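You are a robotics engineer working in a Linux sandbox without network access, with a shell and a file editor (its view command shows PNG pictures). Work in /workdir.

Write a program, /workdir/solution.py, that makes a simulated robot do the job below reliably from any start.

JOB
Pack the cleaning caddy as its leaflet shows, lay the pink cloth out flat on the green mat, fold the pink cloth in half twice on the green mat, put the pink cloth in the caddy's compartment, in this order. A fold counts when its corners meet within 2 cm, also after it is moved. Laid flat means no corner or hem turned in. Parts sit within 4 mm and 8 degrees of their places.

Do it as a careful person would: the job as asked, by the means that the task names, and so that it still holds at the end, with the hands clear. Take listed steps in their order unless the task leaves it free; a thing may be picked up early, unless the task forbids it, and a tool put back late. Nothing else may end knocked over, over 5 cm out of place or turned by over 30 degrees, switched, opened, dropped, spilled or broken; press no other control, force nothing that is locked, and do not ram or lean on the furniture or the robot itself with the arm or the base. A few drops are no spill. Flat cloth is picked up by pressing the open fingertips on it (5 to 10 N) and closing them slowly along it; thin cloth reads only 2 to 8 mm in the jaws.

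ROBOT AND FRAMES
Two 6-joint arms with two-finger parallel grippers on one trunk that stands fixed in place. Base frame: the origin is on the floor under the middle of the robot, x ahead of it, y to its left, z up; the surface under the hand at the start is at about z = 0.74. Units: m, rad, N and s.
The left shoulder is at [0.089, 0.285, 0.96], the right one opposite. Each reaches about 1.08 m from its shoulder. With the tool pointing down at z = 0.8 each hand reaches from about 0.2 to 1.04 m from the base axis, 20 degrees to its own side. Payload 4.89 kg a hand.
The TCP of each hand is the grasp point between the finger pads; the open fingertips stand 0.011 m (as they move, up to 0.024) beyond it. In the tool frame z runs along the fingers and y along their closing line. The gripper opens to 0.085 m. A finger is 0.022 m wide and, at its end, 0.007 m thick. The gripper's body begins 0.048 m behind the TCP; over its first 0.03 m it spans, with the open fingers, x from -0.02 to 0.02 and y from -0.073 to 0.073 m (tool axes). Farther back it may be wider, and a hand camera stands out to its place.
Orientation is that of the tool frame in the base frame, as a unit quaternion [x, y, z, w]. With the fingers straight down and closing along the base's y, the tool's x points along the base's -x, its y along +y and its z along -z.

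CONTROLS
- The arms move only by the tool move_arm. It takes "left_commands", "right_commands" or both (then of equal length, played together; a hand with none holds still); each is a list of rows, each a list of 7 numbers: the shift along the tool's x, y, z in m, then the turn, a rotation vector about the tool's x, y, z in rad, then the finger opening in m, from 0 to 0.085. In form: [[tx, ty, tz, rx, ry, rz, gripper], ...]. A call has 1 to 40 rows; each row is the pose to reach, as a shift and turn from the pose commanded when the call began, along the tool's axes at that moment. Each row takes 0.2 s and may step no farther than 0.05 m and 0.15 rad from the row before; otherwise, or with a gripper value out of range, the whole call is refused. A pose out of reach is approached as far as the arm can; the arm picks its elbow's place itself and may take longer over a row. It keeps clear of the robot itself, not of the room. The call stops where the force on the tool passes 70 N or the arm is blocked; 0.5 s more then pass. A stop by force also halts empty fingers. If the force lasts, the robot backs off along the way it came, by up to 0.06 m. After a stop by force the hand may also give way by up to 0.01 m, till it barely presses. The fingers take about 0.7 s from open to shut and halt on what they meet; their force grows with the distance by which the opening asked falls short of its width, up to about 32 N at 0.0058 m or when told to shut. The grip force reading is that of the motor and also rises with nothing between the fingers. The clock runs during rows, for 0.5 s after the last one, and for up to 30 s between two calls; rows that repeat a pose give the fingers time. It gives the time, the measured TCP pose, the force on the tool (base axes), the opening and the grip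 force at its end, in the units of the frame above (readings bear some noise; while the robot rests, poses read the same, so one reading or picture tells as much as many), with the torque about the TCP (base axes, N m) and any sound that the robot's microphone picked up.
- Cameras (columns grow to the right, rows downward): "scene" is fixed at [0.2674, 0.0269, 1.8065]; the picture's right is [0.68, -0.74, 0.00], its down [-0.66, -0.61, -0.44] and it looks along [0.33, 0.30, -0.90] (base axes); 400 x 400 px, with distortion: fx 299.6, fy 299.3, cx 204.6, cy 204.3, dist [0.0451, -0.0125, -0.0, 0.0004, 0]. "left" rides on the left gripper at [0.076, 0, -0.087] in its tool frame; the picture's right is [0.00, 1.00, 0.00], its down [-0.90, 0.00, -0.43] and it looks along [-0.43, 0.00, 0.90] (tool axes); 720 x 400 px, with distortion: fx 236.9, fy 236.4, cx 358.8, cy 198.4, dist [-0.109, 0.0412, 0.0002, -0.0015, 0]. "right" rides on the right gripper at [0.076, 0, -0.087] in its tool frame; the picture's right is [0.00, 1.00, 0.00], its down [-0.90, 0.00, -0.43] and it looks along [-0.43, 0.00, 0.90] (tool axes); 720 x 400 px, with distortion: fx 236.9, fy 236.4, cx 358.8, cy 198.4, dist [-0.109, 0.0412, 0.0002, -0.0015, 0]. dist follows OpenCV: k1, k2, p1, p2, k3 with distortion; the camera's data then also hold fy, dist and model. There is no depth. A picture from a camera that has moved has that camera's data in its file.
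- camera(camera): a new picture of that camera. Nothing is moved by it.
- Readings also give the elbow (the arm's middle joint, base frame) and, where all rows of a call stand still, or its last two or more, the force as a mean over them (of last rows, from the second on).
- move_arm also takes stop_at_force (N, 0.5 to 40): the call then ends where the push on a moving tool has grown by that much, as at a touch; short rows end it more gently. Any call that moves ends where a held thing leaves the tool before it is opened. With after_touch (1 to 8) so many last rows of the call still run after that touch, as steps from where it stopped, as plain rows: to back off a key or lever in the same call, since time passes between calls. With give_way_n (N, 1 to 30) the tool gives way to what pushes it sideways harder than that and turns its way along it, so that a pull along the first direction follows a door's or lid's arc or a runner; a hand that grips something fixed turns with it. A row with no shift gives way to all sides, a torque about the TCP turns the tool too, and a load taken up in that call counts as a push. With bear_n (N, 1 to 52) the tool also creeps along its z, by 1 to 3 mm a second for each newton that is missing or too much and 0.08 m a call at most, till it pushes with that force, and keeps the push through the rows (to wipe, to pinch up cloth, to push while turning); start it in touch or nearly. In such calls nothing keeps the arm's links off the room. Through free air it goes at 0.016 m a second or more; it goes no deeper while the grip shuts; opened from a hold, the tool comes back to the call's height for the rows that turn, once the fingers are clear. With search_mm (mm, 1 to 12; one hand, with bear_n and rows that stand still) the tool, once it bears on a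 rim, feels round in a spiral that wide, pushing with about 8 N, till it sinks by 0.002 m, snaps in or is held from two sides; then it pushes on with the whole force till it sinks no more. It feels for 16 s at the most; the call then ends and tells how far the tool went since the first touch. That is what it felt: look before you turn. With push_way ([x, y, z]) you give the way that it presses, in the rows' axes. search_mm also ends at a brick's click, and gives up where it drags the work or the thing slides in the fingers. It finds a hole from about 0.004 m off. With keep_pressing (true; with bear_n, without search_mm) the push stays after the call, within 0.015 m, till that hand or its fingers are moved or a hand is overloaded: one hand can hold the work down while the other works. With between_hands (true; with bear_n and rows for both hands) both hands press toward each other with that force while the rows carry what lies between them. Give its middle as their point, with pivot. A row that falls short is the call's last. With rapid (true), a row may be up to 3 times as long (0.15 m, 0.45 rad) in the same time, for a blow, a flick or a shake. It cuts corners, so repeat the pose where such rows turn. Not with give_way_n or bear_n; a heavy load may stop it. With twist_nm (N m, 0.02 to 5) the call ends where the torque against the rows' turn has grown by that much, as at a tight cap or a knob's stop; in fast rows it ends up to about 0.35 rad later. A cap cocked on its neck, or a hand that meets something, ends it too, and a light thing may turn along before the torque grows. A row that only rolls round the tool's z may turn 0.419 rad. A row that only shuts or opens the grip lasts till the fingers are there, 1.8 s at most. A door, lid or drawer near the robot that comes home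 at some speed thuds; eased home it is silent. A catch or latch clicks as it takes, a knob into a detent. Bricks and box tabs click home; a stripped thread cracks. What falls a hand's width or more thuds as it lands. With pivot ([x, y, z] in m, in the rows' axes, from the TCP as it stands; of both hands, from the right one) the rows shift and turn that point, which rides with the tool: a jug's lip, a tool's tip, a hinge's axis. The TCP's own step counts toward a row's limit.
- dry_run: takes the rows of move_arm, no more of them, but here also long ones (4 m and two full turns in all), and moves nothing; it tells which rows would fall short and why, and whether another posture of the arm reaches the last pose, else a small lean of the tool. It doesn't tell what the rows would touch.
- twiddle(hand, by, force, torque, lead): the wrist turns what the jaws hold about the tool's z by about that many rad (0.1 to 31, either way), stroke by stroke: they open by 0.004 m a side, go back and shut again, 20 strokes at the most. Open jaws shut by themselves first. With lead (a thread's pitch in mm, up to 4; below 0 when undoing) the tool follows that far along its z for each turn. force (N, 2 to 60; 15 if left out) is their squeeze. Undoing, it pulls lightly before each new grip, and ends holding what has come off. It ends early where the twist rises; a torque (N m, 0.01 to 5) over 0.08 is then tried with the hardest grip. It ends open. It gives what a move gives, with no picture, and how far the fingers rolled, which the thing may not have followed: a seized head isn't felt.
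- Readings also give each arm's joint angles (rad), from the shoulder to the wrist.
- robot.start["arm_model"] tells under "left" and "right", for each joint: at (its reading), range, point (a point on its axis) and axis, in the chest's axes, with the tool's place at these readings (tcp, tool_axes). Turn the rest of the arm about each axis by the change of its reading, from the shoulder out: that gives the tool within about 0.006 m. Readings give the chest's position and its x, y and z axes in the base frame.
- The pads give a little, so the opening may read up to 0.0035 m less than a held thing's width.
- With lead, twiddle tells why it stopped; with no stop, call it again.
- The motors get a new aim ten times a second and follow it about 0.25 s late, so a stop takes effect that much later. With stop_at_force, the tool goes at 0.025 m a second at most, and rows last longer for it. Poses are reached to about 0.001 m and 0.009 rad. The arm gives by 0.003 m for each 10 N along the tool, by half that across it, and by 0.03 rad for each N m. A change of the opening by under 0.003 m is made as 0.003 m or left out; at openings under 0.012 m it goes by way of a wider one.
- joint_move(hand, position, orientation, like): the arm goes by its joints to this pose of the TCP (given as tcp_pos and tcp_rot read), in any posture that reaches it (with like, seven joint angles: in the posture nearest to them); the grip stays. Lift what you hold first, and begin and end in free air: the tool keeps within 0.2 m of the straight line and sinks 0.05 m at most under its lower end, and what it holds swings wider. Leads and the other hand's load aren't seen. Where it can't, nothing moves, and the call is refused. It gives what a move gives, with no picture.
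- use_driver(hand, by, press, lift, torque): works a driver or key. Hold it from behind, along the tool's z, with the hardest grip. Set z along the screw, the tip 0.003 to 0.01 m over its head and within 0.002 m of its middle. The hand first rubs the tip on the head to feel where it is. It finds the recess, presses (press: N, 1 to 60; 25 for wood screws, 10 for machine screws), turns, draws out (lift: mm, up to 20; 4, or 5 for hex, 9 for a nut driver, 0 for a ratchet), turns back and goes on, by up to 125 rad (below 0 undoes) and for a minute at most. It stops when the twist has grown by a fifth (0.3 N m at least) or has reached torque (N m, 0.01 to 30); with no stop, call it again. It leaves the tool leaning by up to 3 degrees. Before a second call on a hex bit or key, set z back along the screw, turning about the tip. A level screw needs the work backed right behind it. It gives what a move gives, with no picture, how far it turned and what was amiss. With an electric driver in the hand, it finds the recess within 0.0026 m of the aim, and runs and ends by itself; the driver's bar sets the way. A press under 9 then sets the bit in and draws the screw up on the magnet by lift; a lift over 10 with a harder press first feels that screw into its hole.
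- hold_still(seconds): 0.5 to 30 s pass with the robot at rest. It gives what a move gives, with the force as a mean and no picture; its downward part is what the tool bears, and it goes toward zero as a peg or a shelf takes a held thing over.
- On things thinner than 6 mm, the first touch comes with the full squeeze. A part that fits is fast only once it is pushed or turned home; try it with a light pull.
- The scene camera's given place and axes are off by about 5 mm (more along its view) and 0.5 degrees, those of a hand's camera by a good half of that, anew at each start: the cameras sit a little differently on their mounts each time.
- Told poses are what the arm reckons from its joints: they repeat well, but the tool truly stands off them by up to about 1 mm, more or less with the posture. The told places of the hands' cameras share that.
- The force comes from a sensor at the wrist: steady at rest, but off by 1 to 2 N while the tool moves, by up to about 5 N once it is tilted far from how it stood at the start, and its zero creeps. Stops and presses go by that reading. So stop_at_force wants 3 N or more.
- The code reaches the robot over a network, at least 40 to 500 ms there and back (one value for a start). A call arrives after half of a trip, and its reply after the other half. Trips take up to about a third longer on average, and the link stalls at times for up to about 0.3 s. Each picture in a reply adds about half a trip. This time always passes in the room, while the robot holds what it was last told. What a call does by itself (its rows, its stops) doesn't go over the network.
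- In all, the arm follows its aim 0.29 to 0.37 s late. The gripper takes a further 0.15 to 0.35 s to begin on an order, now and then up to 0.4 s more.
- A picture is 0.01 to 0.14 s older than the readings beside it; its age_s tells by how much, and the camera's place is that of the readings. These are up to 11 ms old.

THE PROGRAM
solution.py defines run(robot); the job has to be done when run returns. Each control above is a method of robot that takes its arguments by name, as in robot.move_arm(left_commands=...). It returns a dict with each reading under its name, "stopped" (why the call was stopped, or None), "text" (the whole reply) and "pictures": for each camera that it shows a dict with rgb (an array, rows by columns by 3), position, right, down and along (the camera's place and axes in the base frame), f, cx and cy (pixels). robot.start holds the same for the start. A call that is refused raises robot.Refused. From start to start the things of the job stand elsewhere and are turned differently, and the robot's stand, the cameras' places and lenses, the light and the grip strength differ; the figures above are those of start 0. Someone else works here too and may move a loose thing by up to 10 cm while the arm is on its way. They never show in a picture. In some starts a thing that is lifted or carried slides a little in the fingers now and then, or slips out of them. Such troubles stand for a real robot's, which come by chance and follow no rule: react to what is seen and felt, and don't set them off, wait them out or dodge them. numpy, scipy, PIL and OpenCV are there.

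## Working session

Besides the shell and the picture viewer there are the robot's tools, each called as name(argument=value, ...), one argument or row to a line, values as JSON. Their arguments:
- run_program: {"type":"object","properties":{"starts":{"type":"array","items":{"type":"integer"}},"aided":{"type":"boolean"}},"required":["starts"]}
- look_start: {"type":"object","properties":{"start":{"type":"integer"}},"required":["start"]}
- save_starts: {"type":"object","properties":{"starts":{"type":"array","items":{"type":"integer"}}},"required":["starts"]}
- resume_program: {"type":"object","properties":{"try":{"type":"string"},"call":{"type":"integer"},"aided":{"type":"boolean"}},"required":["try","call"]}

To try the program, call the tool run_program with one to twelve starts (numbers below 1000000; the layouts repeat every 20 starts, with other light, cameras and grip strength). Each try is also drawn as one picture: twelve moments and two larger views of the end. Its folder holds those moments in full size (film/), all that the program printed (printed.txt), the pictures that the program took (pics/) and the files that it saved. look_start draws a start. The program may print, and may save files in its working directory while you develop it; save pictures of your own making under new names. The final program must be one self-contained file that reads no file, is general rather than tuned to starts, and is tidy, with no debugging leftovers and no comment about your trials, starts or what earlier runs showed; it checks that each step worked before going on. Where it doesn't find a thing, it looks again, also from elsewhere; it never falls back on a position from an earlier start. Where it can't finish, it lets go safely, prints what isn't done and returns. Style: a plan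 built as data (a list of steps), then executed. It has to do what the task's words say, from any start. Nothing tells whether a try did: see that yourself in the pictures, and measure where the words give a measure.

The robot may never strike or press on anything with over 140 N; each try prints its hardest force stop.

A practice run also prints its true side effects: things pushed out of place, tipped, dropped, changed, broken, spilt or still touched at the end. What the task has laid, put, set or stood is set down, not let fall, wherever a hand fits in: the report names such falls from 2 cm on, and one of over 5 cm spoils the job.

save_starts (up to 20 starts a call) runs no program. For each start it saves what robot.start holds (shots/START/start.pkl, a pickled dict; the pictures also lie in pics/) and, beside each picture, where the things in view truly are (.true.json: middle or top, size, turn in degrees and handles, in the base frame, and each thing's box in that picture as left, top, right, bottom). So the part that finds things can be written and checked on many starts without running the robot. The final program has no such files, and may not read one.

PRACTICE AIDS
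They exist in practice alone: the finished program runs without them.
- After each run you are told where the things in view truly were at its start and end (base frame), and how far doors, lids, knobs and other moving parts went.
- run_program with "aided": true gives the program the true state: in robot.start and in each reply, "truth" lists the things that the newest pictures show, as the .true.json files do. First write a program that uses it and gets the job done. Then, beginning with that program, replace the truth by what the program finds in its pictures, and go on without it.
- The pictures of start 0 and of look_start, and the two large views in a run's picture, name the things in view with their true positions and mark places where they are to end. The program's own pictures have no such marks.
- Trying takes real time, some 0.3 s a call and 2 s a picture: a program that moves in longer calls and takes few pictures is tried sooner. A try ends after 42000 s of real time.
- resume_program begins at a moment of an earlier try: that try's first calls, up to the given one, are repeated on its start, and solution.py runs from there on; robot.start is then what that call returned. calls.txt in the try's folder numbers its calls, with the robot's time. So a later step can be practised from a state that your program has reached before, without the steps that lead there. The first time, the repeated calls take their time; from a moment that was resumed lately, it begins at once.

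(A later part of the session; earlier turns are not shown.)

```bash
cd /workdir/dev; cat a_core.py b_room.py
```

```text
import itertools
from collections import namedtuple

import cv2
import numpy as np
from scipy import ndimage
from scipy.optimize import least_squares
from scipy.spatial.transform import Rotation as Rot

MAT_Z = 0.74
OPEN = 0.085
HANDS = ('left', 'right')
SIDE = {'left': 1.0, 'right': -1.0}
OTHER = {'left': 'right', 'right': 'left'}
UP = np.array([0.0, 0.0, 1.0])
CAMERA = np.array([0.076, 0.0, -0.087])


class Trouble(Exception):
    """A step did not work out."""


class NoWay(Trouble):
    """A hand cannot get to where it should."""


class Rumpled(Trouble):
    """The cloth is not in the shape that the steps so far should have given it."""


# ---------------------------------------------------------------- geometry

def unit(v):
    v = np.asarray(v, float)
    return v / max(np.linalg.norm(v), 1e-9)


def heading(angle):
    return np.array([np.cos(angle), np.sin(angle)])


def angle_of(v):
    return float(np.arctan2(v[1], v[0]))


def wrap(angle):
    return (angle + np.pi) % (2 * np.pi) - np.pi


def cross2(a, b):
    return a[..., 0] * b[..., 1] - a[..., 1] * b[..., 0]


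def at(xy, z):
    return np.array([xy[0], xy[1], z])


def down(yaw=0.0, pitch=0.0):
    """Fingers down, the camera on the side opposite to `yaw`; `pitch` swings the fingers toward `yaw`."""
    return Rot.from_euler('z', yaw) * Rot.from_euler('y', -pitch) * Rot.from_quat([0, 1, 0, 0])


def yaw_of(turn):
    across = turn.apply([0, 1, 0])
    return float(np.arctan2(-across[0], across[1]))


def split_turn(start, end):
    """A turn as a swing about the vertical, which never passes the wrist's end stop, and a tipping of the tool."""
    yaws = yaw_of(start), yaw_of(end)
    tilts = [Rot.from_euler('z', -yaw) * turn for yaw, turn in zip(yaws, (start, end))]
    return yaws[0], tilts[0], yaws[1] - yaws[0], (tilts[0].inv() * tilts[1]).as_rotvec()


def tip_reach(opening):
    """How far the fingertips stand beyond the TCP."""
    return float(np.interp(opening, [0.0, 0.02, 0.04, 0.06, OPEN], [0.0243, 0.024, 0.0225, 0.019, 0.011]))


# ---------------------------------------------------------------- pictures

class Picture:
    """A camera picture with its projection."""

    def __init__(self, data):
        self.rgb = np.asarray(data['rgb'])
        self.position = np.array(data['position'], float)
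        self.axes = Rot.from_matrix(np.array([data['right'], data['down'], data['along']], float).T).as_matrix()
        self.focal = np.array([data['f'], data.get('fy', data['f'])], float)
        self.centre = np.array([data['cx'], data['cy']], float)
        self.dist = np.array(data.get('dist', np.zeros(5)), float)

    def project(self, points):
        """Pixels of base-frame points; points outside the lens's field land far off the picture."""
        q = (np.asarray(points, float) - self.position) @ self.axes
        depth = np.maximum(q[..., 2], 1e-6)
        x, y = np.clip(q[..., 0] / depth, -4, 4), np.clip(q[..., 1] / depth, -4, 4)
        k1, k2, p1, p2, k3 = self.dist
        r2 = x * x + y * y
        gain = np.maximum(1 + r2 * (k1 + r2 * (k2 + r2 * k3)), 0.5)
        return np.stack([x * gain + 2 * p1 * x * y + p2 * (r2 + 2 * x * x),
                         y * gain + p1 * (r2 + 2 * y * y) + 2 * p2 * x * y], -1) * self.focal + self.centre

    def rays(self, pixels):
        lens = np.array([[self.focal[0], 0, self.centre[0]], [0, self.focal[1], self.centre[1]], [0, 0, 1]])
        flat = cv2.undistortPointsIter(np.asarray(pixels, float).reshape(-1, 1, 2), lens, self.dist, None, None,
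                                       (cv2.TERM_CRITERIA_COUNT, 30, 0)).reshape(-1, 2)
        return np.c_[flat, np.ones(len(flat))] @ self.axes.T

    def on_level(self, pixels, z):
        """Where the pixels' rays meet the level plane at height z."""
        rays = self.rays(pixels)
        return (self.position + rays * (z - self.position[2]) / np.minimum(rays[:, 2:], -1e-3))[:, :2]

    def sample(self, layer, points, outside=0.0):
        """Values of a picture layer at base-frame points."""
        pixels = self.project(points).astype(np.float32)
        shape = pixels.shape[:-1]
        pixels = pixels.reshape(shape[0], -1, 2)
        values = cv2.remap(layer, pixels[..., 0], pixels[..., 1], cv2.INTER_LINEAR, borderValue=(outside,) * 3)
        return values.reshape(shape + layer.shape[2:])


class Grid:
    """A level raster of the bench: rows run along x, columns along y."""

    def __init__(self, middle, half, cell):
        self.cell = cell
        self.low = np.asarray(middle, float)[:2] - half
        counts = np.ceil(2 * np.broadcast_to(half, 2) / cell).astype(int) + 1
        self.xy = self.low + cell * np.stack(np.meshgrid(*map(np.arange, counts), indexing='ij'), -1)

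    def points(self, z):
        return np.dstack([self.xy, np.full(self.xy.shape[:2], z)])

    def outline(self, mask):
        """The outline of the mask's largest patch, counter-clockwise, in metres."""
        contours, _ = cv2.findContours(mask.astype(np.uint8), cv2.RETR_EXTERNAL, cv2.CHAIN_APPROX_NONE)
        line = self.low + self.cell * max(contours, key=cv2.contourArea)[:, 0, ::-1]
        return line if cross2(line, np.roll(line, -1, 0)).sum() > 0 else line[::-1]

    def value(self, layer, xy):
        index = np.moveaxis((np.asarray(xy) - self.low) / self.cell, -1, 0)
        return ndimage.map_coordinates(np.asarray(layer, np.float32), index.reshape(2, -1), order=1).reshape(index.shape[1:])


# ---------------------------------------------------------------- arms

class Arm:
    """Kinematics of one arm, for many poses at once."""

    def __init__(self, model, chest, chest_axes):
        to_base = np.array(chest_axes, float).T
        self.moving = [i for i, axis in enumerate(model['axis']) if np.any(axis)]
        self.zero = np.array(model['at'])[self.moving]
        self.limits = np.array(model['range'])[self.moving]
        self.points = np.array(model['point'])[self.moving] @ to_base.T + chest
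        self.axes = np.array([unit(model['axis'][i]) for i in self.moving]) @ to_base.T
        self.tcp = to_base @ model['tcp'] + chest
        self.tool = Rot.from_matrix(to_base @ np.array(model['tool_axes']).T).as_matrix()

    def forward(self, angles):
        """Joint points, joint axes, TCP and tool axes for each row of joint angles."""
        turn, shift = np.tile(np.eye(3), (len(angles), 1, 1)), np.zeros((len(angles), 3))
        points, axes = [], []
        for point, axis, change in zip(self.points, self.axes, (angles - self.zero).T):
            points.append(turn @ point + shift)
            axes.append(turn @ axis)
            turn = turn @ Rot.from_rotvec(change[:, None] * axis).as_matrix()
            shift = points[-1] - turn @ point
        return np.stack(points, 1), np.stack(axes, 1), turn @ self.tcp + shift, turn @ self.tool

    def solve(self, positions, turns):
        """Joint angles for TCP poses in the working posture, and whether each is reached with room to spare."""
        positions = np.atleast_2d(positions)
        turns = np.broadcast_to(turns.as_matrix(), (len(positions), 3, 3))
        angles = np.tile(self.zero, (len(positions), 1))
        for _ in range(30):
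            points, axes, tcp, tool = self.forward(angles)
            miss = np.c_[positions - tcp, 0.3 * Rot.from_matrix(turns @ tool.transpose(0, 2, 1)).as_rotvec()]
            lever = np.dstack([np.cross(axes, tcp[:, None] - points), 0.3 * axes])
            step = np.linalg.solve(lever @ lever.transpose(0, 2, 1) + 1e-4 * np.eye(6), lever @ miss[..., None])[..., 0]
            angles = angles + step / np.maximum(1, np.abs(step).max(1, keepdims=True) / 0.35)
        angles[:, 5] = wrap(angles[:, 5])
        spare = np.array([0.1, 0.1, 0.25, 0.1, 0.1, 0.12])
        inside = ((angles > self.limits[:, 0] + spare) & (angles < self.limits[:, 1] - spare)).all(1)
        return angles, inside & (np.linalg.norm(miss, axis=1) < 5e-4) & (np.sin(angles[:, 4]) > 0.3)

    def reaches(self, position, turn):
        return bool(self.solve(position, turn)[1].all())

    def link_balls(self, angles):
        """Balls (centres, radii) that cover the elbow, the forearm and the wrist."""
        points = self.forward(angles)[0]
        spans = [(2, 3, (0, 0.25, 0.5, 0.75), 0.055), (3, 4, (-0.16, 0.2, 0.6, 1.0), 0.046), (4, 5, (0.5, 1.0), 0.046)]
        centres = [points[:, a] + t * (points[:, b] - points[:, a]) for a, b, shares, _ in spans for t in shares]
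        return np.stack(centres, 1), np.array([radius for _, _, shares, radius in spans for _ in shares])


def hand_balls(opening):
    """Balls (tool-frame centres, radii) that cover the gripper and its camera."""
    half, tip = opening / 2, tip_reach(opening)
    balls = [(0, 0, z, 0.04) for z in (-0.11, -0.14, -0.17, -0.2, -0.24)]
    balls += [(0, 0, -0.07, 0.026), (0.081, 0, -0.097, 0.019), (0.055, 0, -0.11, 0.01)]
    balls += [(-0.043, 0, z, 0.019) for z in (-0.092, -0.112)]
    for s in (-1, 1):
        elbow = np.array([half + 0.019, tip - 0.051])
        shoulder = np.array([np.interp(opening, [0, 0.04, OPEN], [0.055, 0.063, 0.061]), tip - 0.097])
        balls += [(x, s * (half + 0.0055), tip - z, 0.007) for x in (-0.006, 0.006) for z in (0.007, 0.018, 0.03)]
        balls += [(x, s * y, z, 0.011) for x in (-0.006, 0.006) for y, z in np.linspace(elbow, shoulder, 4)]
        balls += [(0, s * 0.022, -0.075, 0.023), (0, s * (half / 2 + 0.012), tip - 0.06, 0.018)]
    balls = np.array(balls)
    return balls[:, :3], balls[:, 3]


class Rig:
    """The robot, moved by base-frame poses."""

    def __init__(self, robot):
        self.robot = robot
        self.reading = robot.start
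        self.grip = {hand: OPEN for hand in HANDS}
        chest = np.array(self.reading['chest position'], float)
        self.arms = {hand: Arm(self.reading['arm_model'][hand], chest, self.reading['chest axes']) for hand in HANDS}

    def position(self, hand):
        return np.array(self.reading[hand + '_tcp_pos'], float)

    def turn(self, hand):
        return Rot.from_quat(self.reading[hand + '_tcp_rot'])

    def width(self, hand):
        return self.reading[hand + '_grip_width']

    def force(self, hand):
        return np.array(self.reading[hand + '_contact_force'], float)

    def send(self, rows, **options):
        """Plays tool-frame rows ({hand: rows}) and tells why they stopped, if they did."""
        commands = {hand + '_commands': np.asarray(rows[hand], float).tolist() for hand in rows}
        self.reading = self.robot.move_arm(**commands, **options)
        for hand in rows:
            self.grip[hand] = float(rows[hand][-1][6])
        return self.reading['stopped']

    def trace(self, ways, step=0.045, spin=0.14):
        """Cuts way points ({hand: [(position, turn, opening), ...]}) into short steps, in time with each other.

        A turn or opening of None stays as it is. Each list begins with the hand's present pose.
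        """
        poses = {hand: [(self.position(hand), self.turn(hand), self.grip[hand])] for hand in ways}
        for stage in zip(*ways.values()):
            legs, count = {}, 1
            for hand, (position, turn, opening) in zip(ways, stage):
                p, r, g = poses[hand][-1]
                yaw, tilt, swing, tip = split_turn(r, r if turn is None else turn)
                legs[hand] = (p, np.asarray(position, float) - p, yaw, tilt, swing, tip, g if opening is None else opening)
                count = max(count, np.linalg.norm(legs[hand][1]) / step, (abs(swing) + np.linalg.norm(tip)) / spin)
            for hand, (p, shift, yaw, tilt, swing, tip, opening) in legs.items():
                poses[hand] += [(p + t * shift, Rot.from_euler('z', yaw + t * swing) * tilt * Rot.from_rotvec(t * tip), opening)
                                for t in np.linspace(0, 1, int(np.ceil(count)) + 1)[1:]]
        return poses

    def follow(self, ways, step=0.045, spin=0.14, rest=0, **options):
        """Leads the hands together through their way points. Returns the reason of a stop, or None."""
        poses = {hand: way + way[-1:] * rest for hand, way in self.trace(ways, step, spin).items()}
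        first, total = 1, len(next(iter(poses.values())))
        while first < total:
            rows = {}
            for hand, way in poses.items():
                origin, back = way[first - 1][0], way[first - 1][1].inv()
                rows[hand] = np.array([[*back.apply(p - origin), *(back * r).as_rotvec(), g] for p, r, g in way[first:first + 40]])
            turned = np.max([np.linalg.norm(block[:, 3:6], axis=1) for block in rows.values()], axis=0)
            count = int(np.argmax(turned > 2.6)) or len(turned)
            stopped = self.send({hand: block[:count] for hand, block in rows.items()}, **options)
            first += count
            if not stopped and max(np.linalg.norm(way[first - 1][0] - self.position(hand)) for hand, way in poses.items()) > 0.025:
                stopped = 'a hand has fallen short of its place'
            if stopped:
                return stopped
        return None

    def go(self, hand, position, turn=None, opening=None, **options):
        return self.follow({hand: [(position, turn, opening)]}, **options)

    def fingers(self, hands, openings, **options):
        """Works the fingers through these openings, one a row, while the tools stand."""
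        return self.send({hand: [[0, 0, 0, 0, 0, 0, opening] for opening in openings] for hand in hands}, **options)


def remount(picture, turn, shift):
    """Corrects a picture's pose by a small turn and shift in the camera's own axes."""
    picture.position = picture.position + picture.axes @ shift
    picture.axes = picture.axes @ turn.as_matrix()



# ---------------------------------------------------------------- the room

class Cylinder:
    """A round thing: the middle of its foot, its axis, radius and length."""

    def __init__(self, foot, axis, radius, length):
        self.foot, self.axis, self.radius, self.length = np.asarray(foot, float), unit(axis), radius, length
        self.middle = self.foot + self.axis * length / 2

    def distance(self, points):
        along = (points - self.foot) @ self.axis
        radial = np.linalg.norm(points - self.foot - along[..., None] * self.axis, axis=-1) - self.radius
        axial = np.abs(along - self.length / 2) - self.length / 2
        return np.hypot(np.maximum(radial, 0), np.maximum(axial, 0)) + np.minimum(np.maximum(radial, axial), 0)


class Caddy:
    """The caddy's place: its own x runs from the front to the back, its y toward the wells."""

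    HALF = np.array([0.103, 0.165])
    RIM_Z, FOAM_Z, FLOOR_Z = MAT_Z + 0.03, MAT_Z + 0.03, MAT_Z + 0.005
    COMPARTMENT, COMPARTMENT_HALF = np.array([0.0, -0.062]), 0.099

    def __init__(self, middle, yaw):
        self.middle, self.yaw = np.asarray(middle, float), yaw

    def place(self, own):
        own = np.asarray(own, float)
        return self.middle + own[..., :1] * heading(self.yaw) + own[..., 1:2] * heading(self.yaw + np.pi / 2)

    def own(self, xy):
        return (xy[..., :2] - self.middle) @ np.array([heading(self.yaw), heading(self.yaw + np.pi / 2)]).T

    def distance(self, points):
        outside = np.concatenate([np.abs(self.own(points)) - self.HALF, points[..., 2:] - self.RIM_Z], -1)
        hollow = np.minimum(self.COMPARTMENT_HALF - np.abs(self.own(points) - self.COMPARTMENT).max(-1), points[..., 2] - self.FLOOR_Z + 0.004)
        return np.maximum(np.linalg.norm(np.maximum(outside, 0), axis=-1) + np.minimum(outside.max(-1), 0), hollow)


class Room:
    """What the arms have to keep clear of."""

    def __init__(self, wall_y, boards_x):
        self.wall_y, self.boards_x = wall_y, boards_x
        self.things = {}

    def clearance(self, centres, radii, skip=()):
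        """The least gap between the balls of each pose and the room."""
        x, y, z = np.moveaxis(centres, -1, 0)
        gaps = [self.wall_y - 0.012 - y, z - MAT_Z + 0.004,
                np.maximum(0.95 * (self.boards_x - x) + 0.3 * (z - MAT_Z), z - MAT_Z - 0.28)]
        gaps += [thing.distance(centres) for name, thing in self.things.items() if name not in skip]
        return (np.min(gaps, axis=0) - radii).min(-1)


def body_balls(rig, hand, positions, turns, opening, load=None):
    """The balls of the hand, its load and its arm at these poses, and whether each pose is reached."""
    angles, reached = rig.arms[hand].solve(positions, turns)
    own, radii = hand_balls(opening)
    if load is not None:
        own, radii = np.r_[own, load[0]], np.r_[radii, load[1]]
    centres = np.atleast_2d(positions)[:, None] + own @ np.swapaxes(turns.as_matrix(), -1, -2)
    links, link_radii = rig.arms[hand].link_balls(angles)
    return np.concatenate([centres, links], 1), np.r_[radii, link_radii + 0.015], reached


def room_for(rig, room, hand, positions, turns, opening, load=None, skip=()):
    """The clearance at each of these poses; a pose out of reach has none."""
    centres, radii, reached = body_balls(rig, hand, positions, turns, opening, load)
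    return np.where(reached, room.clearance(centres, radii, skip), -1.0)


def travel(rig, room, hand, position, turn, opening=None, load=None, skip=()):
    """Takes the hand to a pose by the simplest clear way: level, higher up, farther from the wall, or aslant."""
    here, position = rig.position(hand), np.asarray(position, float)
    width = rig.grip[hand] if opening is None else max(opening, rig.grip[hand])
    ways, options = [], []
    for aside, rise in itertools.product((0, 0.08, 0.16, 0.25), (0, 0.04, 0.09, 0.15)):
        level, limit = max(here[2], position[2]) + rise, max(here[1], position[1]) - aside
        ways.append([(at(here, level), None), ((here[0], min(here[1], limit), level), None),
                     ((position[0], min(position[1], limit), level), turn), (at(position, level), turn), (position, turn)])
    ways += [[(here + rise * UP, None), (here + [-back, 0, rise + back], None), (position, turn)] for rise in (0.04, 0) for back in (0, 0.08)]
    for way in ways:
        way = [(p, r, opening) for i, (p, r) in enumerate(way)
               if i == 2 or np.linalg.norm(np.subtract(p, way[i - 1][0] if i else here)) > 1e-3]
        poses = rig.trace({hand: way}, step=0.02)[hand]
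        gaps = room_for(rig, room, hand, np.array([p for p, _, _ in poses]), Rot.concatenate([r for _, r, _ in poses]),
                        width, load, skip)
        options.append((gaps[1:].min() - min(0.012, max(gaps[0], -0.02) - 0.002, max(gaps[-1], -0.012) - 0.002), way))
        if options[-1][0] >= 0:
            break
    margin, way = max(options, key=lambda option: option[0])
    if margin < -0.008:
        raise NoWay('no clear way for the %s hand' % hand)
    stopped = rig.follow({hand: way})
    if stopped:
        raise Trouble(stopped)
```

```bash
cd /workdir/dev; cat c_sight.py d_items.py f_bench.py
```

```text
# ---------------------------------------------------------------- seeing the bench

MAT_RGB = np.array([0.375, 0.5, 0.43], np.float32)


class View(Picture):
    """A picture of the left hand's camera, with its colours set right by the mat and the gripper masked out."""

    def __init__(self, data, tcp, turn, opening, mat_rgb=None):
        super().__init__(data)
        raw = cv2.GaussianBlur(self.rgb.astype(np.float32), (0, 0), 0.6) + 1
        red, blue = raw[..., 0] / raw[..., 1], raw[..., 2] / raw[..., 1]
        mat = (red > 0.55) & (red < 0.85) & (blue > red) & (blue < 1.0) & (raw[..., 1] > 45)
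        self.mat_rgb = np.median(raw[mat], axis=0) if mat.mean() > 0.06 or mat_rgb is None else mat_rgb
        self.colour = (raw * MAT_RGB / self.mat_rgb).astype(np.float32)
        self.hue, self.saturation, self.light = np.moveaxis(cv2.cvtColor(self.colour, cv2.COLOR_RGB2HSV), -1, 0)
        self.clear = self.past_gripper(tcp, turn, opening)

    def past_gripper(self, tcp, turn, opening):
        """1 where the view is not blocked by the gripper."""
        rows, columns = self.rgb.shape[:2]
        pixels = np.stack(np.meshgrid(np.arange(1.5, columns, 4), np.arange(1.5, rows, 4)), -1)
        rays = self.rays(pixels)
        rays /= np.linalg.norm(rays, axis=1, keepdims=True)
        own, radii = hand_balls(opening)
        centres = tcp + turn.apply(own) - self.position
        ahead = (own[:, 2] > -0.08)
        along = rays @ centres[ahead].T
        blocked = ((centres[ahead] ** 2).sum(1) - along ** 2 < (radii[ahead] + 0.003) ** 2).any(1)
        return cv2.resize(1 - blocked.reshape(pixels.shape[:2]).astype(np.float32), (columns, rows))

    def paint(self, hue, spread, least):
        """How much each pixel shows a colour of this hue and at least this saturation, from 0 to 1."""
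        off = np.abs((self.hue - hue + 180) % 360 - 180)
        return (np.clip(0.5 + (spread - off) / (0.6 * spread), 0, 1) * np.clip(0.5 + (self.saturation - least) / (0.5 * least), 0, 1)
                * np.clip(self.light / 0.03 - 1.5, 0, 1)).astype(np.float32)

    def mat(self):
        return self.paint(146, 28, 0.13) * (self.saturation < 0.42) * (self.light > 0.24)


def mat_bounds(view):
    """The mat's front and left edge and the foot of the leaflet behind the caddy, or None."""
    grid = Grid((0.7, 0.15), np.array([0.5, 0.75]), 0.002)
    mat = view.sample(view.mat() * view.clear, grid.points(MAT_Z)) > 0.5
    x, y = grid.xy[:, 0, 0], grid.xy[0, :, 1]
    along, across = x[mat.sum(1) * grid.cell > 0.25], y[mat.sum(0) * grid.cell > 0.1]
    if not len(along) or not len(across):
        return None
    behind = x[mat[:, np.abs(y - across.max() + 0.27) < 0.17].sum(1) * grid.cell > 0.12]
    return (along.min(), across.max(), behind.max()) if len(behind) else None


def spot_caddy(view):
    """The caddy's rough place: where a grey slab of its size has mat all around it."""
    grid = Grid((0.7, 0.4), 0.48, 0.004)
    points = grid.points(MAT_Z + 0.02)
    seen = view.sample(view.clear, points)
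    mat = view.sample(view.mat(), points) * seen
    grey = view.sample(((view.light < 0.62) & (view.saturation < 0.3)).astype(np.float32), points) * seen * (1 - mat)
    stamp = Grid((0, 0), 0.24, grid.cell)
    best = (0.0, None)
    for yaw in np.radians(np.arange(-40, 41, 2.5)):
        outside = (np.abs(Caddy((0, 0), yaw).own(stamp.xy)) - Caddy.HALF).max(-1)
        inner, outer = [(band / band.sum()).astype(np.float32) for band in (outside < -0.002, (outside > 0.004) & (outside < 0.022))]
        score = (cv2.filter2D(grey - mat, -1, inner, borderType=cv2.BORDER_CONSTANT)
                 + cv2.filter2D(mat - 0.5 * grey, -1, outer, borderType=cv2.BORDER_CONSTANT))
        if score.max() > best[0]:
            best = (score.max(), Caddy(grid.xy[np.unravel_index(np.argmax(score), score.shape)], yaw))
    return best[1] if best[0] > 1.0 else None


def caddy_edges(view, caddy, reach):
    """Where the caddy's sides border on the mat: rows of pixel column and row, height, axis and side."""
    green = np.ascontiguousarray(view.colour[..., 1] - view.colour[..., 0])
    mat, offsets, found = view.mat() * view.clear, np.arange(-reach - 0.004, reach + 0.004, 0.00025), []
    for axis, side in [(a, s) for a in (0, 1) for s in (-1, 1)]:
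        z = MAT_Z if side * caddy.own(view.position)[axis] > Caddy.HALF[axis] else Caddy.RIM_Z
        along = np.arange(0.012 - Caddy.HALF[1 - axis], Caddy.HALF[1 - axis] - 0.011, 0.006)
        own = np.zeros((len(along), len(offsets), 2))
        own[..., axis], own[..., 1 - axis] = side * (Caddy.HALF[axis] + offsets), along[:, None]
        points = np.dstack([caddy.place(own), np.full(own.shape[:2], z)])
        profile = ndimage.gaussian_filter1d(view.sample(green, points), 1, axis=0)
        rise = ndimage.gaussian_filter1d(profile, 3, axis=1, order=1)
        rows, peak = np.arange(len(along)), 16 + np.argmax(rise[:, 16:-16], axis=1)
        on_mat, grey = view.sample(mat, points), view.sample(view.clear * (view.light < 0.62), points)
        good = ((on_mat[rows, peak + 10] > 0.6) & (on_mat[rows, peak - 12] < 0.4) & (grey[rows, peak - 12] > 0.9)
                & (np.abs(profile[rows, peak - 12]) < 0.05) & (peak > 16) & (peak < len(offsets) - 17))
        found += [(*pixel, z, axis, side) for pixel in view.project(points[rows, peak])[good]]
    return np.array(found).reshape(-1, 5)


def edge_misses(view, caddy, edges, mount=np.zeros(6)):
    """By how many pixels, roughly, the edges lie off the caddy's sides, if the camera sits off by `mount`."""
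    turn = view.axes @ Rot.from_rotvec(mount[:3]).as_matrix() @ view.axes.T
    origin, rays = view.position + view.axes @ mount[3:], view.rays(edges[:, :2]) @ turn.T
    depth = (edges[:, 2] - origin[2]) / rays[:, 2]
    own = caddy.own(origin + rays * depth[:, None])
    axis = edges[:, 3].astype(int)
    return (edges[:, 4] * own[np.arange(len(own)), axis] - Caddy.HALF[axis]) * view.focal[0] / depth


def fit_caddy(views, caddy, calibrate=False):
    """The caddy's exact place from these views, or None if they do not show it near its assumed place.

    With `calibrate` the camera's seat on the gripper is fitted too; it is returned, and the views are corrected by it.
    """
    mount = Rot.identity(), np.zeros(3)
    for reach in (0.016, 0.005, 0.003):
        edges = [(view, caddy_edges(view, caddy, reach)) for view in views]
        edges = [(view, rows) for view, rows in edges if len(rows)]
        if not edges:
            return None

        def misses(p):
            seat = p[3:] if calibrate else np.zeros(6)
            moved = Caddy(caddy.middle + p[:2], caddy.yaw + p[2])
            return np.concatenate([edge_misses(view, moved, rows, seat) for view, rows in edges]
                                  + [p[:3] * [30, 30, 5], seat * np.repeat([100, 200], 3)])

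        fit = least_squares(misses, np.zeros(9 if calibrate else 3), loss='cauchy', f_scale=150 * reach, x_scale=1e-3)
        caddy = Caddy(caddy.middle + fit.x[:2], caddy.yaw + fit.x[2])
        if calibrate:
            step = Rot.from_rotvec(fit.x[3:6]), fit.x[6:]
            mount = mount[0] * step[0], mount[1] + mount[0].apply(step[1])
            for view in views:
                remount(view, *step)
    axes = np.concatenate([rows[:, 3] for _, rows in edges])
    agreeing = np.abs(fit.fun[:len(axes)]) < 1.0
    if min((agreeing & (axes == 0)).sum(), (agreeing & (axes == 1)).sum()) < 10:
        return None
    return (caddy, mount) if calibrate else caddy


# ---------------------------------------------------------------- seeing the things to pack

Item = namedtuple('Item', 'name well paint grips bands')
Item.radius = property(lambda item: max(radius for _, radius, _ in item.bands))
Item.height = property(lambda item: item.bands[-1][0])
COLOURED, PLAIN = 1, 2

# As the leaflet shows them: the well's place in the caddy, the colour (hue, spread, least saturation),
# the heights to grip at and the shape (top, radius and look of each band, from the foot up).
ITEMS = (
    Item('alcohol bottle', (0.066, 0.130), (215, 20, 0.36), (0.058,),
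         ((0.008, 0.0165, PLAIN), (0.063, 0.017, COLOURED), (0.07, 0.0165, PLAIN), (0.083, 0.009, COLOURED),
          (0.098, 0.003, COLOURED))),
    Item('contact cleaner can', (0.066, 0.072), (2, 13, 0.36), (0.07, 0.085),
         ((0.079, 0.0185, COLOURED), (0.081, 0.019, PLAIN), (0.103, 0.0163, COLOURED))),
    Item('swab tube', (0.0, 0.130), (126, 12, 0.26), (0.065, 0.08),
         ((0.005, 0.014, PLAIN), (0.073, 0.0147, COLOURED), (0.079, 0.015, PLAIN), (0.089, 0.016, COLOURED))),
    Item('flux pen', (0.0, 0.072), (50, 13, 0.36), (0.075, 0.1),
         ((0.011, 0.0085, PLAIN), (0.091, 0.0085, COLOURED), (0.118, 0.006, PLAIN))),
    Item('grease pot', (-0.066, 0.130), (268, 22, 0.2), (0.055,),
         ((0.004, 0.0205, PLAIN), (0.033, 0.0205, COLOURED), (0.039, 0.0205, PLAIN), (0.049, 0.022, COLOURED))),
    Item('solder tube', (-0.066, 0.072), (26, 11, 0.36), (0.065, 0.08),
         ((0.005, 0.0105, PLAIN), (0.071, 0.011, COLOURED), (0.077, 0.011, PLAIN), (0.086, 0.0115, COLOURED))),
)


def shape_of(item, foot, axis=UP):
    return Cylinder(foot, axis, item.radius, item.height)


class Matcher:
    """Compares the outline that an item would have in some pose with a view."""

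    def __init__(self, view, item, around):
        self.view, self.item = view, item
        paint = view.paint(*item.paint)
        rims = np.concatenate(self.rims(around))
        size = np.array(paint.shape[::-1])
        margin = 0.35 * np.ptp(np.clip(rims, 0, size), axis=0).max() + 8
        self.low = np.clip(rims.min(0) - margin, 0, size - 2).astype(int)
        high = np.clip(rims.max(0) + margin, self.low + 2, size).astype(int)
        self.zoom = int(np.clip(360 / (high - self.low).max(), 1, 6))

        def crop(layer):
            return cv2.resize(layer[self.low[1]:high[1], self.low[0]:high[0]].astype(np.float32), None, fx=self.zoom, fy=self.zoom)

        mat = (1 - paint) * view.mat()
        other = 1 - paint - mat
        self.clear, self.paint = crop(view.clear), crop(paint * view.clear)
        self.worth = {COLOURED: crop((paint - mat - 0.25 * other) * view.clear),
                      PLAIN: crop((0.4 * other - mat - 0.4 * paint) * view.clear)}

    def rims(self, shape):
        """The pixels of the lower and upper rim of each band."""
        first = unit(np.cross(shape.axis, [0.6, 0.7, 0.3]))
        angles = np.linspace(0, 2 * np.pi, 24, endpoint=False)[:, None]
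        ring = np.cos(angles) * first + np.sin(angles) * np.cross(shape.axis, first)
        bottoms = (0,) + tuple(band[0] for band in self.item.bands)
        return self.view.project([np.concatenate([shape.foot + z * shape.axis + radius * ring for z in (bottom, top)])
                                  for bottom, (top, radius, _) in zip(bottoms, self.item.bands)])

    def looks(self, shape):
        """Which band's look each pixel would show, the nearer bands drawn over the farther."""
        drawn = np.zeros(self.clear.shape, np.uint8)
        eye = (self.view.position - shape.foot) @ shape.axis
        for (top, _, look), rim in sorted(zip(self.item.bands, self.rims(shape)), key=lambda pair: -abs(eye - pair[0][0])):
            corners = np.clip(((rim - self.low + 0.5) * self.zoom - 0.5) * 16, -1e6, 1e6).astype(np.int32)
            cv2.fillConvexPoly(drawn, cv2.convexHull(corners), look, cv2.LINE_8, 4)
        return drawn

    def score(self, shape):
        drawn = self.looks(shape)
        return float(sum(worth[drawn == look].sum() for look, worth in self.worth.items())) / self.zoom ** 2

    def agreement(self, shape):
        """How well the item's colour in the view and in the drawing overlap, from 0 to 1."""
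        drawn = self.looks(shape) == COLOURED
        return float(self.paint[drawn].sum() / (self.clear[drawn].sum() + self.paint[~drawn].sum() + 20 * self.zoom ** 2))


def best_pose(views, item, posed, count, step=0.008, finest=0.0003):
    """The shape posed(p) that fits the views best, after its score; p holds `count` lengths that begin at zero."""
    matchers = [Matcher(view, item, posed(np.zeros(count))) for view in views]

    def score(p):
        return sum(matcher.score(posed(p)) for matcher in matchers)

    moves = np.array([move for move in itertools.product((-1, 0, 1), repeat=count) if 0 < np.count_nonzero(move) < 3])
    best, top = np.zeros(count), score(np.zeros(count))
    for _ in range(40):
        scores = [score(best + step * move) for move in moves]
        if max(scores) > top:
            best, top = best + step * moves[np.argmax(scores)], max(scores)
        elif step > finest:
            step /= 2
        else:
            break
    return top, posed(best)


def agreement(view, item, shape):
    return Matcher(view, item, shape).agreement(shape)


def refit(view, item, shape, step=0.008):
    """How well the item fits the view when standing near this place, and where it stands then."""
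    _, fitted = best_pose([view], item, lambda p: shape_of(item, shape.foot + at(p, 0)), 2, step)
    return agreement(view, item, fitted), fitted


def patches_of(view, item):
    """The largest patches of the item's colour: each one's middle pixel, and where on the bench that is, roughly."""
    patches = cv2.morphologyEx((view.paint(*item.paint) * view.clear > 0.6).astype(np.uint8), cv2.MORPH_CLOSE, np.ones((5, 5)))
    _, _, stats, middles = cv2.connectedComponentsWithStats(cv2.morphologyEx(patches, cv2.MORPH_OPEN, np.ones((3, 3))))
    for index in 1 + np.argsort(-stats[1:, cv2.CC_STAT_AREA])[:4]:
        xy = view.on_level(middles[index], MAT_Z + item.height / 2)[0]
        scale = view.focal[0] / np.linalg.norm(at(xy, MAT_Z + item.height / 2) - view.position)
        if stats[index, cv2.CC_STAT_AREA] > (0.009 * scale) ** 2:
            yield middles[index], xy


def spot_item(view, item, on_bench):
    """The item's shape if this view shows it standing on the mat, else None."""
    best = (0.5, None)
    for _, xy in patches_of(view, item):
        if on_bench(xy) and best[0] <= 0.75:
            best = max(best, refit(view, item, shape_of(item, at(xy, MAT_Z))), key=lambda pair: pair[0])
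    return best[1]


def tumbled(item, middle, axis):
    """Shapes near this one, shifted by three lengths and tipped by two more if they are given."""
    first = unit(np.cross(axis, [0.6, 0.7, 0.3]))
    tips = np.array([first, np.cross(axis, first)]) * 2 / item.height

    def posed(p):
        tipped = unit(axis + p[3:] @ tips[:len(p) - 3])
        return shape_of(item, middle + p[:3] - tipped * item.height / 2, tipped)
    return posed


def spot_fallen(views, item, near):
    """The item's shape, however it rests, from close views of the place `near`; None if they do not show it."""
    sights = [(view, next((pixel for pixel, xy in patches_of(view, item) if np.linalg.norm(xy - near) < 0.09), None)) for view in views]
    views, rays = [view for view, pixel in sights if pixel is not None], [view.rays(pixel)[0] for view, pixel in sights if pixel is not None]
    if len(views) < 2:
        return None
    across = [np.eye(3) - np.outer(unit(ray), unit(ray)) for ray in rays]
    middle = np.linalg.solve(sum(across), sum(matrix @ view.position for matrix, view in zip(across, views)))
    axes = [UP] + [at(heading(angle), 0) for angle in np.arange(8) * np.pi / 8]
    _, shape = max((best_pose(views, item, tumbled(item, middle, axis), 3, finest=0.004) for axis in axes), key=lambda fit: fit[0])
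    _, shape = best_pose(views, item, tumbled(item, shape.middle, shape.axis), 5, finest=0.002)
    fits = [best_pose(views, item, tumbled(item, shape.middle + slide * shape.axis, end * shape.axis), 5, 0.002)
            for end in (1, -1) for slide in (-0.012, 0, 0.012)]
    log('   fits', [round(fit[0]) for fit in fits])
    _, shape = max(fits, key=lambda fit: fit[0])
    if shape.axis[2] > 0.97 or abs(shape.axis[2]) * item.height < 0.008:
        _, shape = best_pose(views, item, tumbled(item, shape.middle, UP if shape.axis[2] > 0.5 else unit(at(shape.axis, 0))), 3, 0.001)
    log('   agreements', [round(agreement(view, item, shape), 2) for view in views])
    return shape if max(agreement(view, item, shape) for view in views) > 0.55 else None


# ---------------------------------------------------------------- knowing the bench

PARKED = {'left': (0.42, 0.32, 1.1), 'right': (0.45, -0.3, 1.05)}

# Lookouts: the TCP's shift from the mat's front left corner, its height, yaw and pitch.
LOOKOUTS = (((0.1, -0.28), 1.1, 0.0, 0.1), ((0.12, -0.48), 1.08, 0.0, 0.0), ((0.2, -0.3), 1.06, -1.3, -0.4),
            ((0.15, -0.45), 1.06, 1.2, 0.0), ((0.05, -0.18), 1.04, -0.4, -0.1))

# Close views of the caddy from all sides, by which the camera is calibrated: the same, from the caddy's middle.
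CLOSE_VIEWS = (((0.0, 0.0), 0.9, 0.0, 0.0), ((-0.02, 0.02), 0.9, -1.57, -0.6), ((-0.08, 0.0), 0.92, -2.5, -0.2),
               ((-0.04, -0.02), 0.92, 1.2, 0.1))

# Close views of an item that may have fallen: the same, from its place.
PEEKS = (((0.02, 0.0), 0.9, 0.0, 0.0), ((0.0, -0.11), 0.9, 0.0, 0.0), ((-0.08, 0.0), 0.9, 0.0, 0.25), ((0.0, 0.11), 0.9, 0.0, 0.0),
         ((0.0, -0.02), 0.88, -1.57, -0.65), ((-0.03, -0.08), 0.92, 1.2, 0.1), ((-0.07, -0.05), 0.88, -2.1, -0.6),
         ((0.03, -0.17), 0.9, 0.0, 0.0), ((-0.12, -0.1), 0.94, 0.5, 0.3), ((-0.08, -0.17), 0.9, 0.0, 0.25))


class Bench:
    """What the robot has seen of the bench."""

    def __init__(self, rig):
        self.rig = rig
        self.mount = Rot.identity(), np.zeros(3)
        self.mat_rgb = self.corner = self.room = self.zone = self.view = self.cloth = self.spots = None
        self.packed, self.tried, self.let_go_at, self.folds = set(), set(), {}, 0

    @property
    def caddy(self):
        return self.room.things['caddy']

    def look(self):
        rig = self.rig
        data = rig.robot.camera(camera='left')['pictures']['left']
        view = View(data, rig.position('left'), rig.turn('left'), rig.width('left'), self.mat_rgb)
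        remount(view, *self.mount)
        self.mat_rgb = view.mat_rgb
        return view

    def views(self, origin, lookouts, load=None):
        """Yields a view from each of the lookouts that the left hand can get to."""
        for shift, z, yaw, pitch in lookouts:
            position, turn, opening = at(origin + shift, z), down(yaw, pitch), OPEN if load is None else self.rig.grip['left']
            if room_for(self.rig, self.room, 'left', position, turn, opening, load).min() < -0.002:
                continue
            try:
                travel(self.rig, self.room, 'left', position, turn, opening, load)
            except NoWay:
                continue
            yield self.look()

    def within_reach(self, xy):
        return self.corner[0] - 0.05 < xy[0] < self.room.boards_x + 0.04 and self.corner[1] - 0.82 < xy[1] < self.corner[1] + 0.04

    def note_items(self, view, but=None):
        """Notes the loose items that this view shows and returns their names."""
        seen = {item.name: spot_item(view, item, self.within_reach) for item in ITEMS if item.name not in self.packed | {but}}
        seen = {name: shape for name, shape in seen.items() if shape is not None}
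        self.room.things.update(seen)
        return set(seen)

    def hidden(self, view, name):
        """Whether another item stands between the camera and this one."""
        shape = self.room.things[name]
        sight = np.linspace(view.position, shape.middle, 40)
        return any(self.room.things[item.name].distance(sight).min() < 0.006
                   for item in ITEMS if item.name != name and item.name in self.room.things)

    def note_caddy(self, view, anywhere=False):
        """Notes the caddy's place if this view shows it: near where it was or, in a wide view, anywhere."""
        rough = spot_caddy(view) if anywhere else self.caddy
        caddy = rough and fit_caddy([view], rough)
        if caddy:
            self.room.things['caddy'] = caddy
            self.room.things.update({item.name: self.seat_of(item) for item in ITEMS if item.name in self.packed})
        return bool(caddy)

    def seat_of(self, item):
        return shape_of(item, at(self.caddy.place(item.well), Caddy.FLOOR_Z))

    def find_caddy(self, load=None):
        if not any(self.note_caddy(view, anywhere=True) for view in self.views(self.corner, LOOKOUTS, load)):
            raise Trouble('the caddy is not to be seen')

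    def find_items(self, names):
        missing = set(names)
        for view in self.views(self.corner, LOOKOUTS if missing else ()):
            missing -= self.note_items(view)
            if not missing:
                break
        return missing

    def find_fallen(self, item):
        """Notes the pose of an item that may have fallen over, or into the caddy."""
        self.room.things.pop(item.name, None)
        for view in itertools.chain(self.views(self.corner, LOOKOUTS), self.views(self.caddy.middle, CLOSE_VIEWS)):
            self.note_items(view, but=item.name)
            for near in [xy for _, xy in patches_of(view, item) if self.within_reach(xy)][:2]:
                shape = spot_fallen(list(itertools.islice(self.views(near, PEEKS), 3)), item, near)
                note_fallen(self, item, shape)
                if shape:
                    self.room.things[item.name] = shape
                    return
        raise Trouble('the %s is not to be seen' % item.name)


def survey(bench):
    """Finds the mat, the caddy and the items, and calibrates the camera on the caddy."""
    rig = bench.rig
    for shift, pitch in (((0, 0, 0), 0.25), ((-0.04, -0.1, 0.06), 0.15), ((0.06, 0.0, 0.08), 0.05)):
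        rig.follow({'left': [(np.add(PARKED['left'], shift), down(0, pitch), OPEN)], 'right': [(PARKED['right'], down(), OPEN)]})
        view = bench.look()
        bounds = mat_bounds(view)
        if bounds:
            break
    else:
        raise Trouble('the mat is not to be seen')
    bench.corner = np.array(bounds[:2])
    bench.room = Room(bounds[1] + 0.021, bounds[2] - 0.03)
    bench.note_items(view)
    bench.find_caddy()
    bench.room.boards_x = max(bench.room.boards_x, bench.caddy.middle[0] + Caddy.HALF[0] + 0.01)
    bench.find_items(item.name for item in ITEMS if item.name not in bench.room.things)
    fitted = fit_caddy(list(bench.views(bench.caddy.middle, CLOSE_VIEWS)), bench.caddy, calibrate=True)
    if not fitted:
        raise Trouble('the caddy is not where it was seen')
    bench.room.things['caddy'], bench.mount = fitted
```

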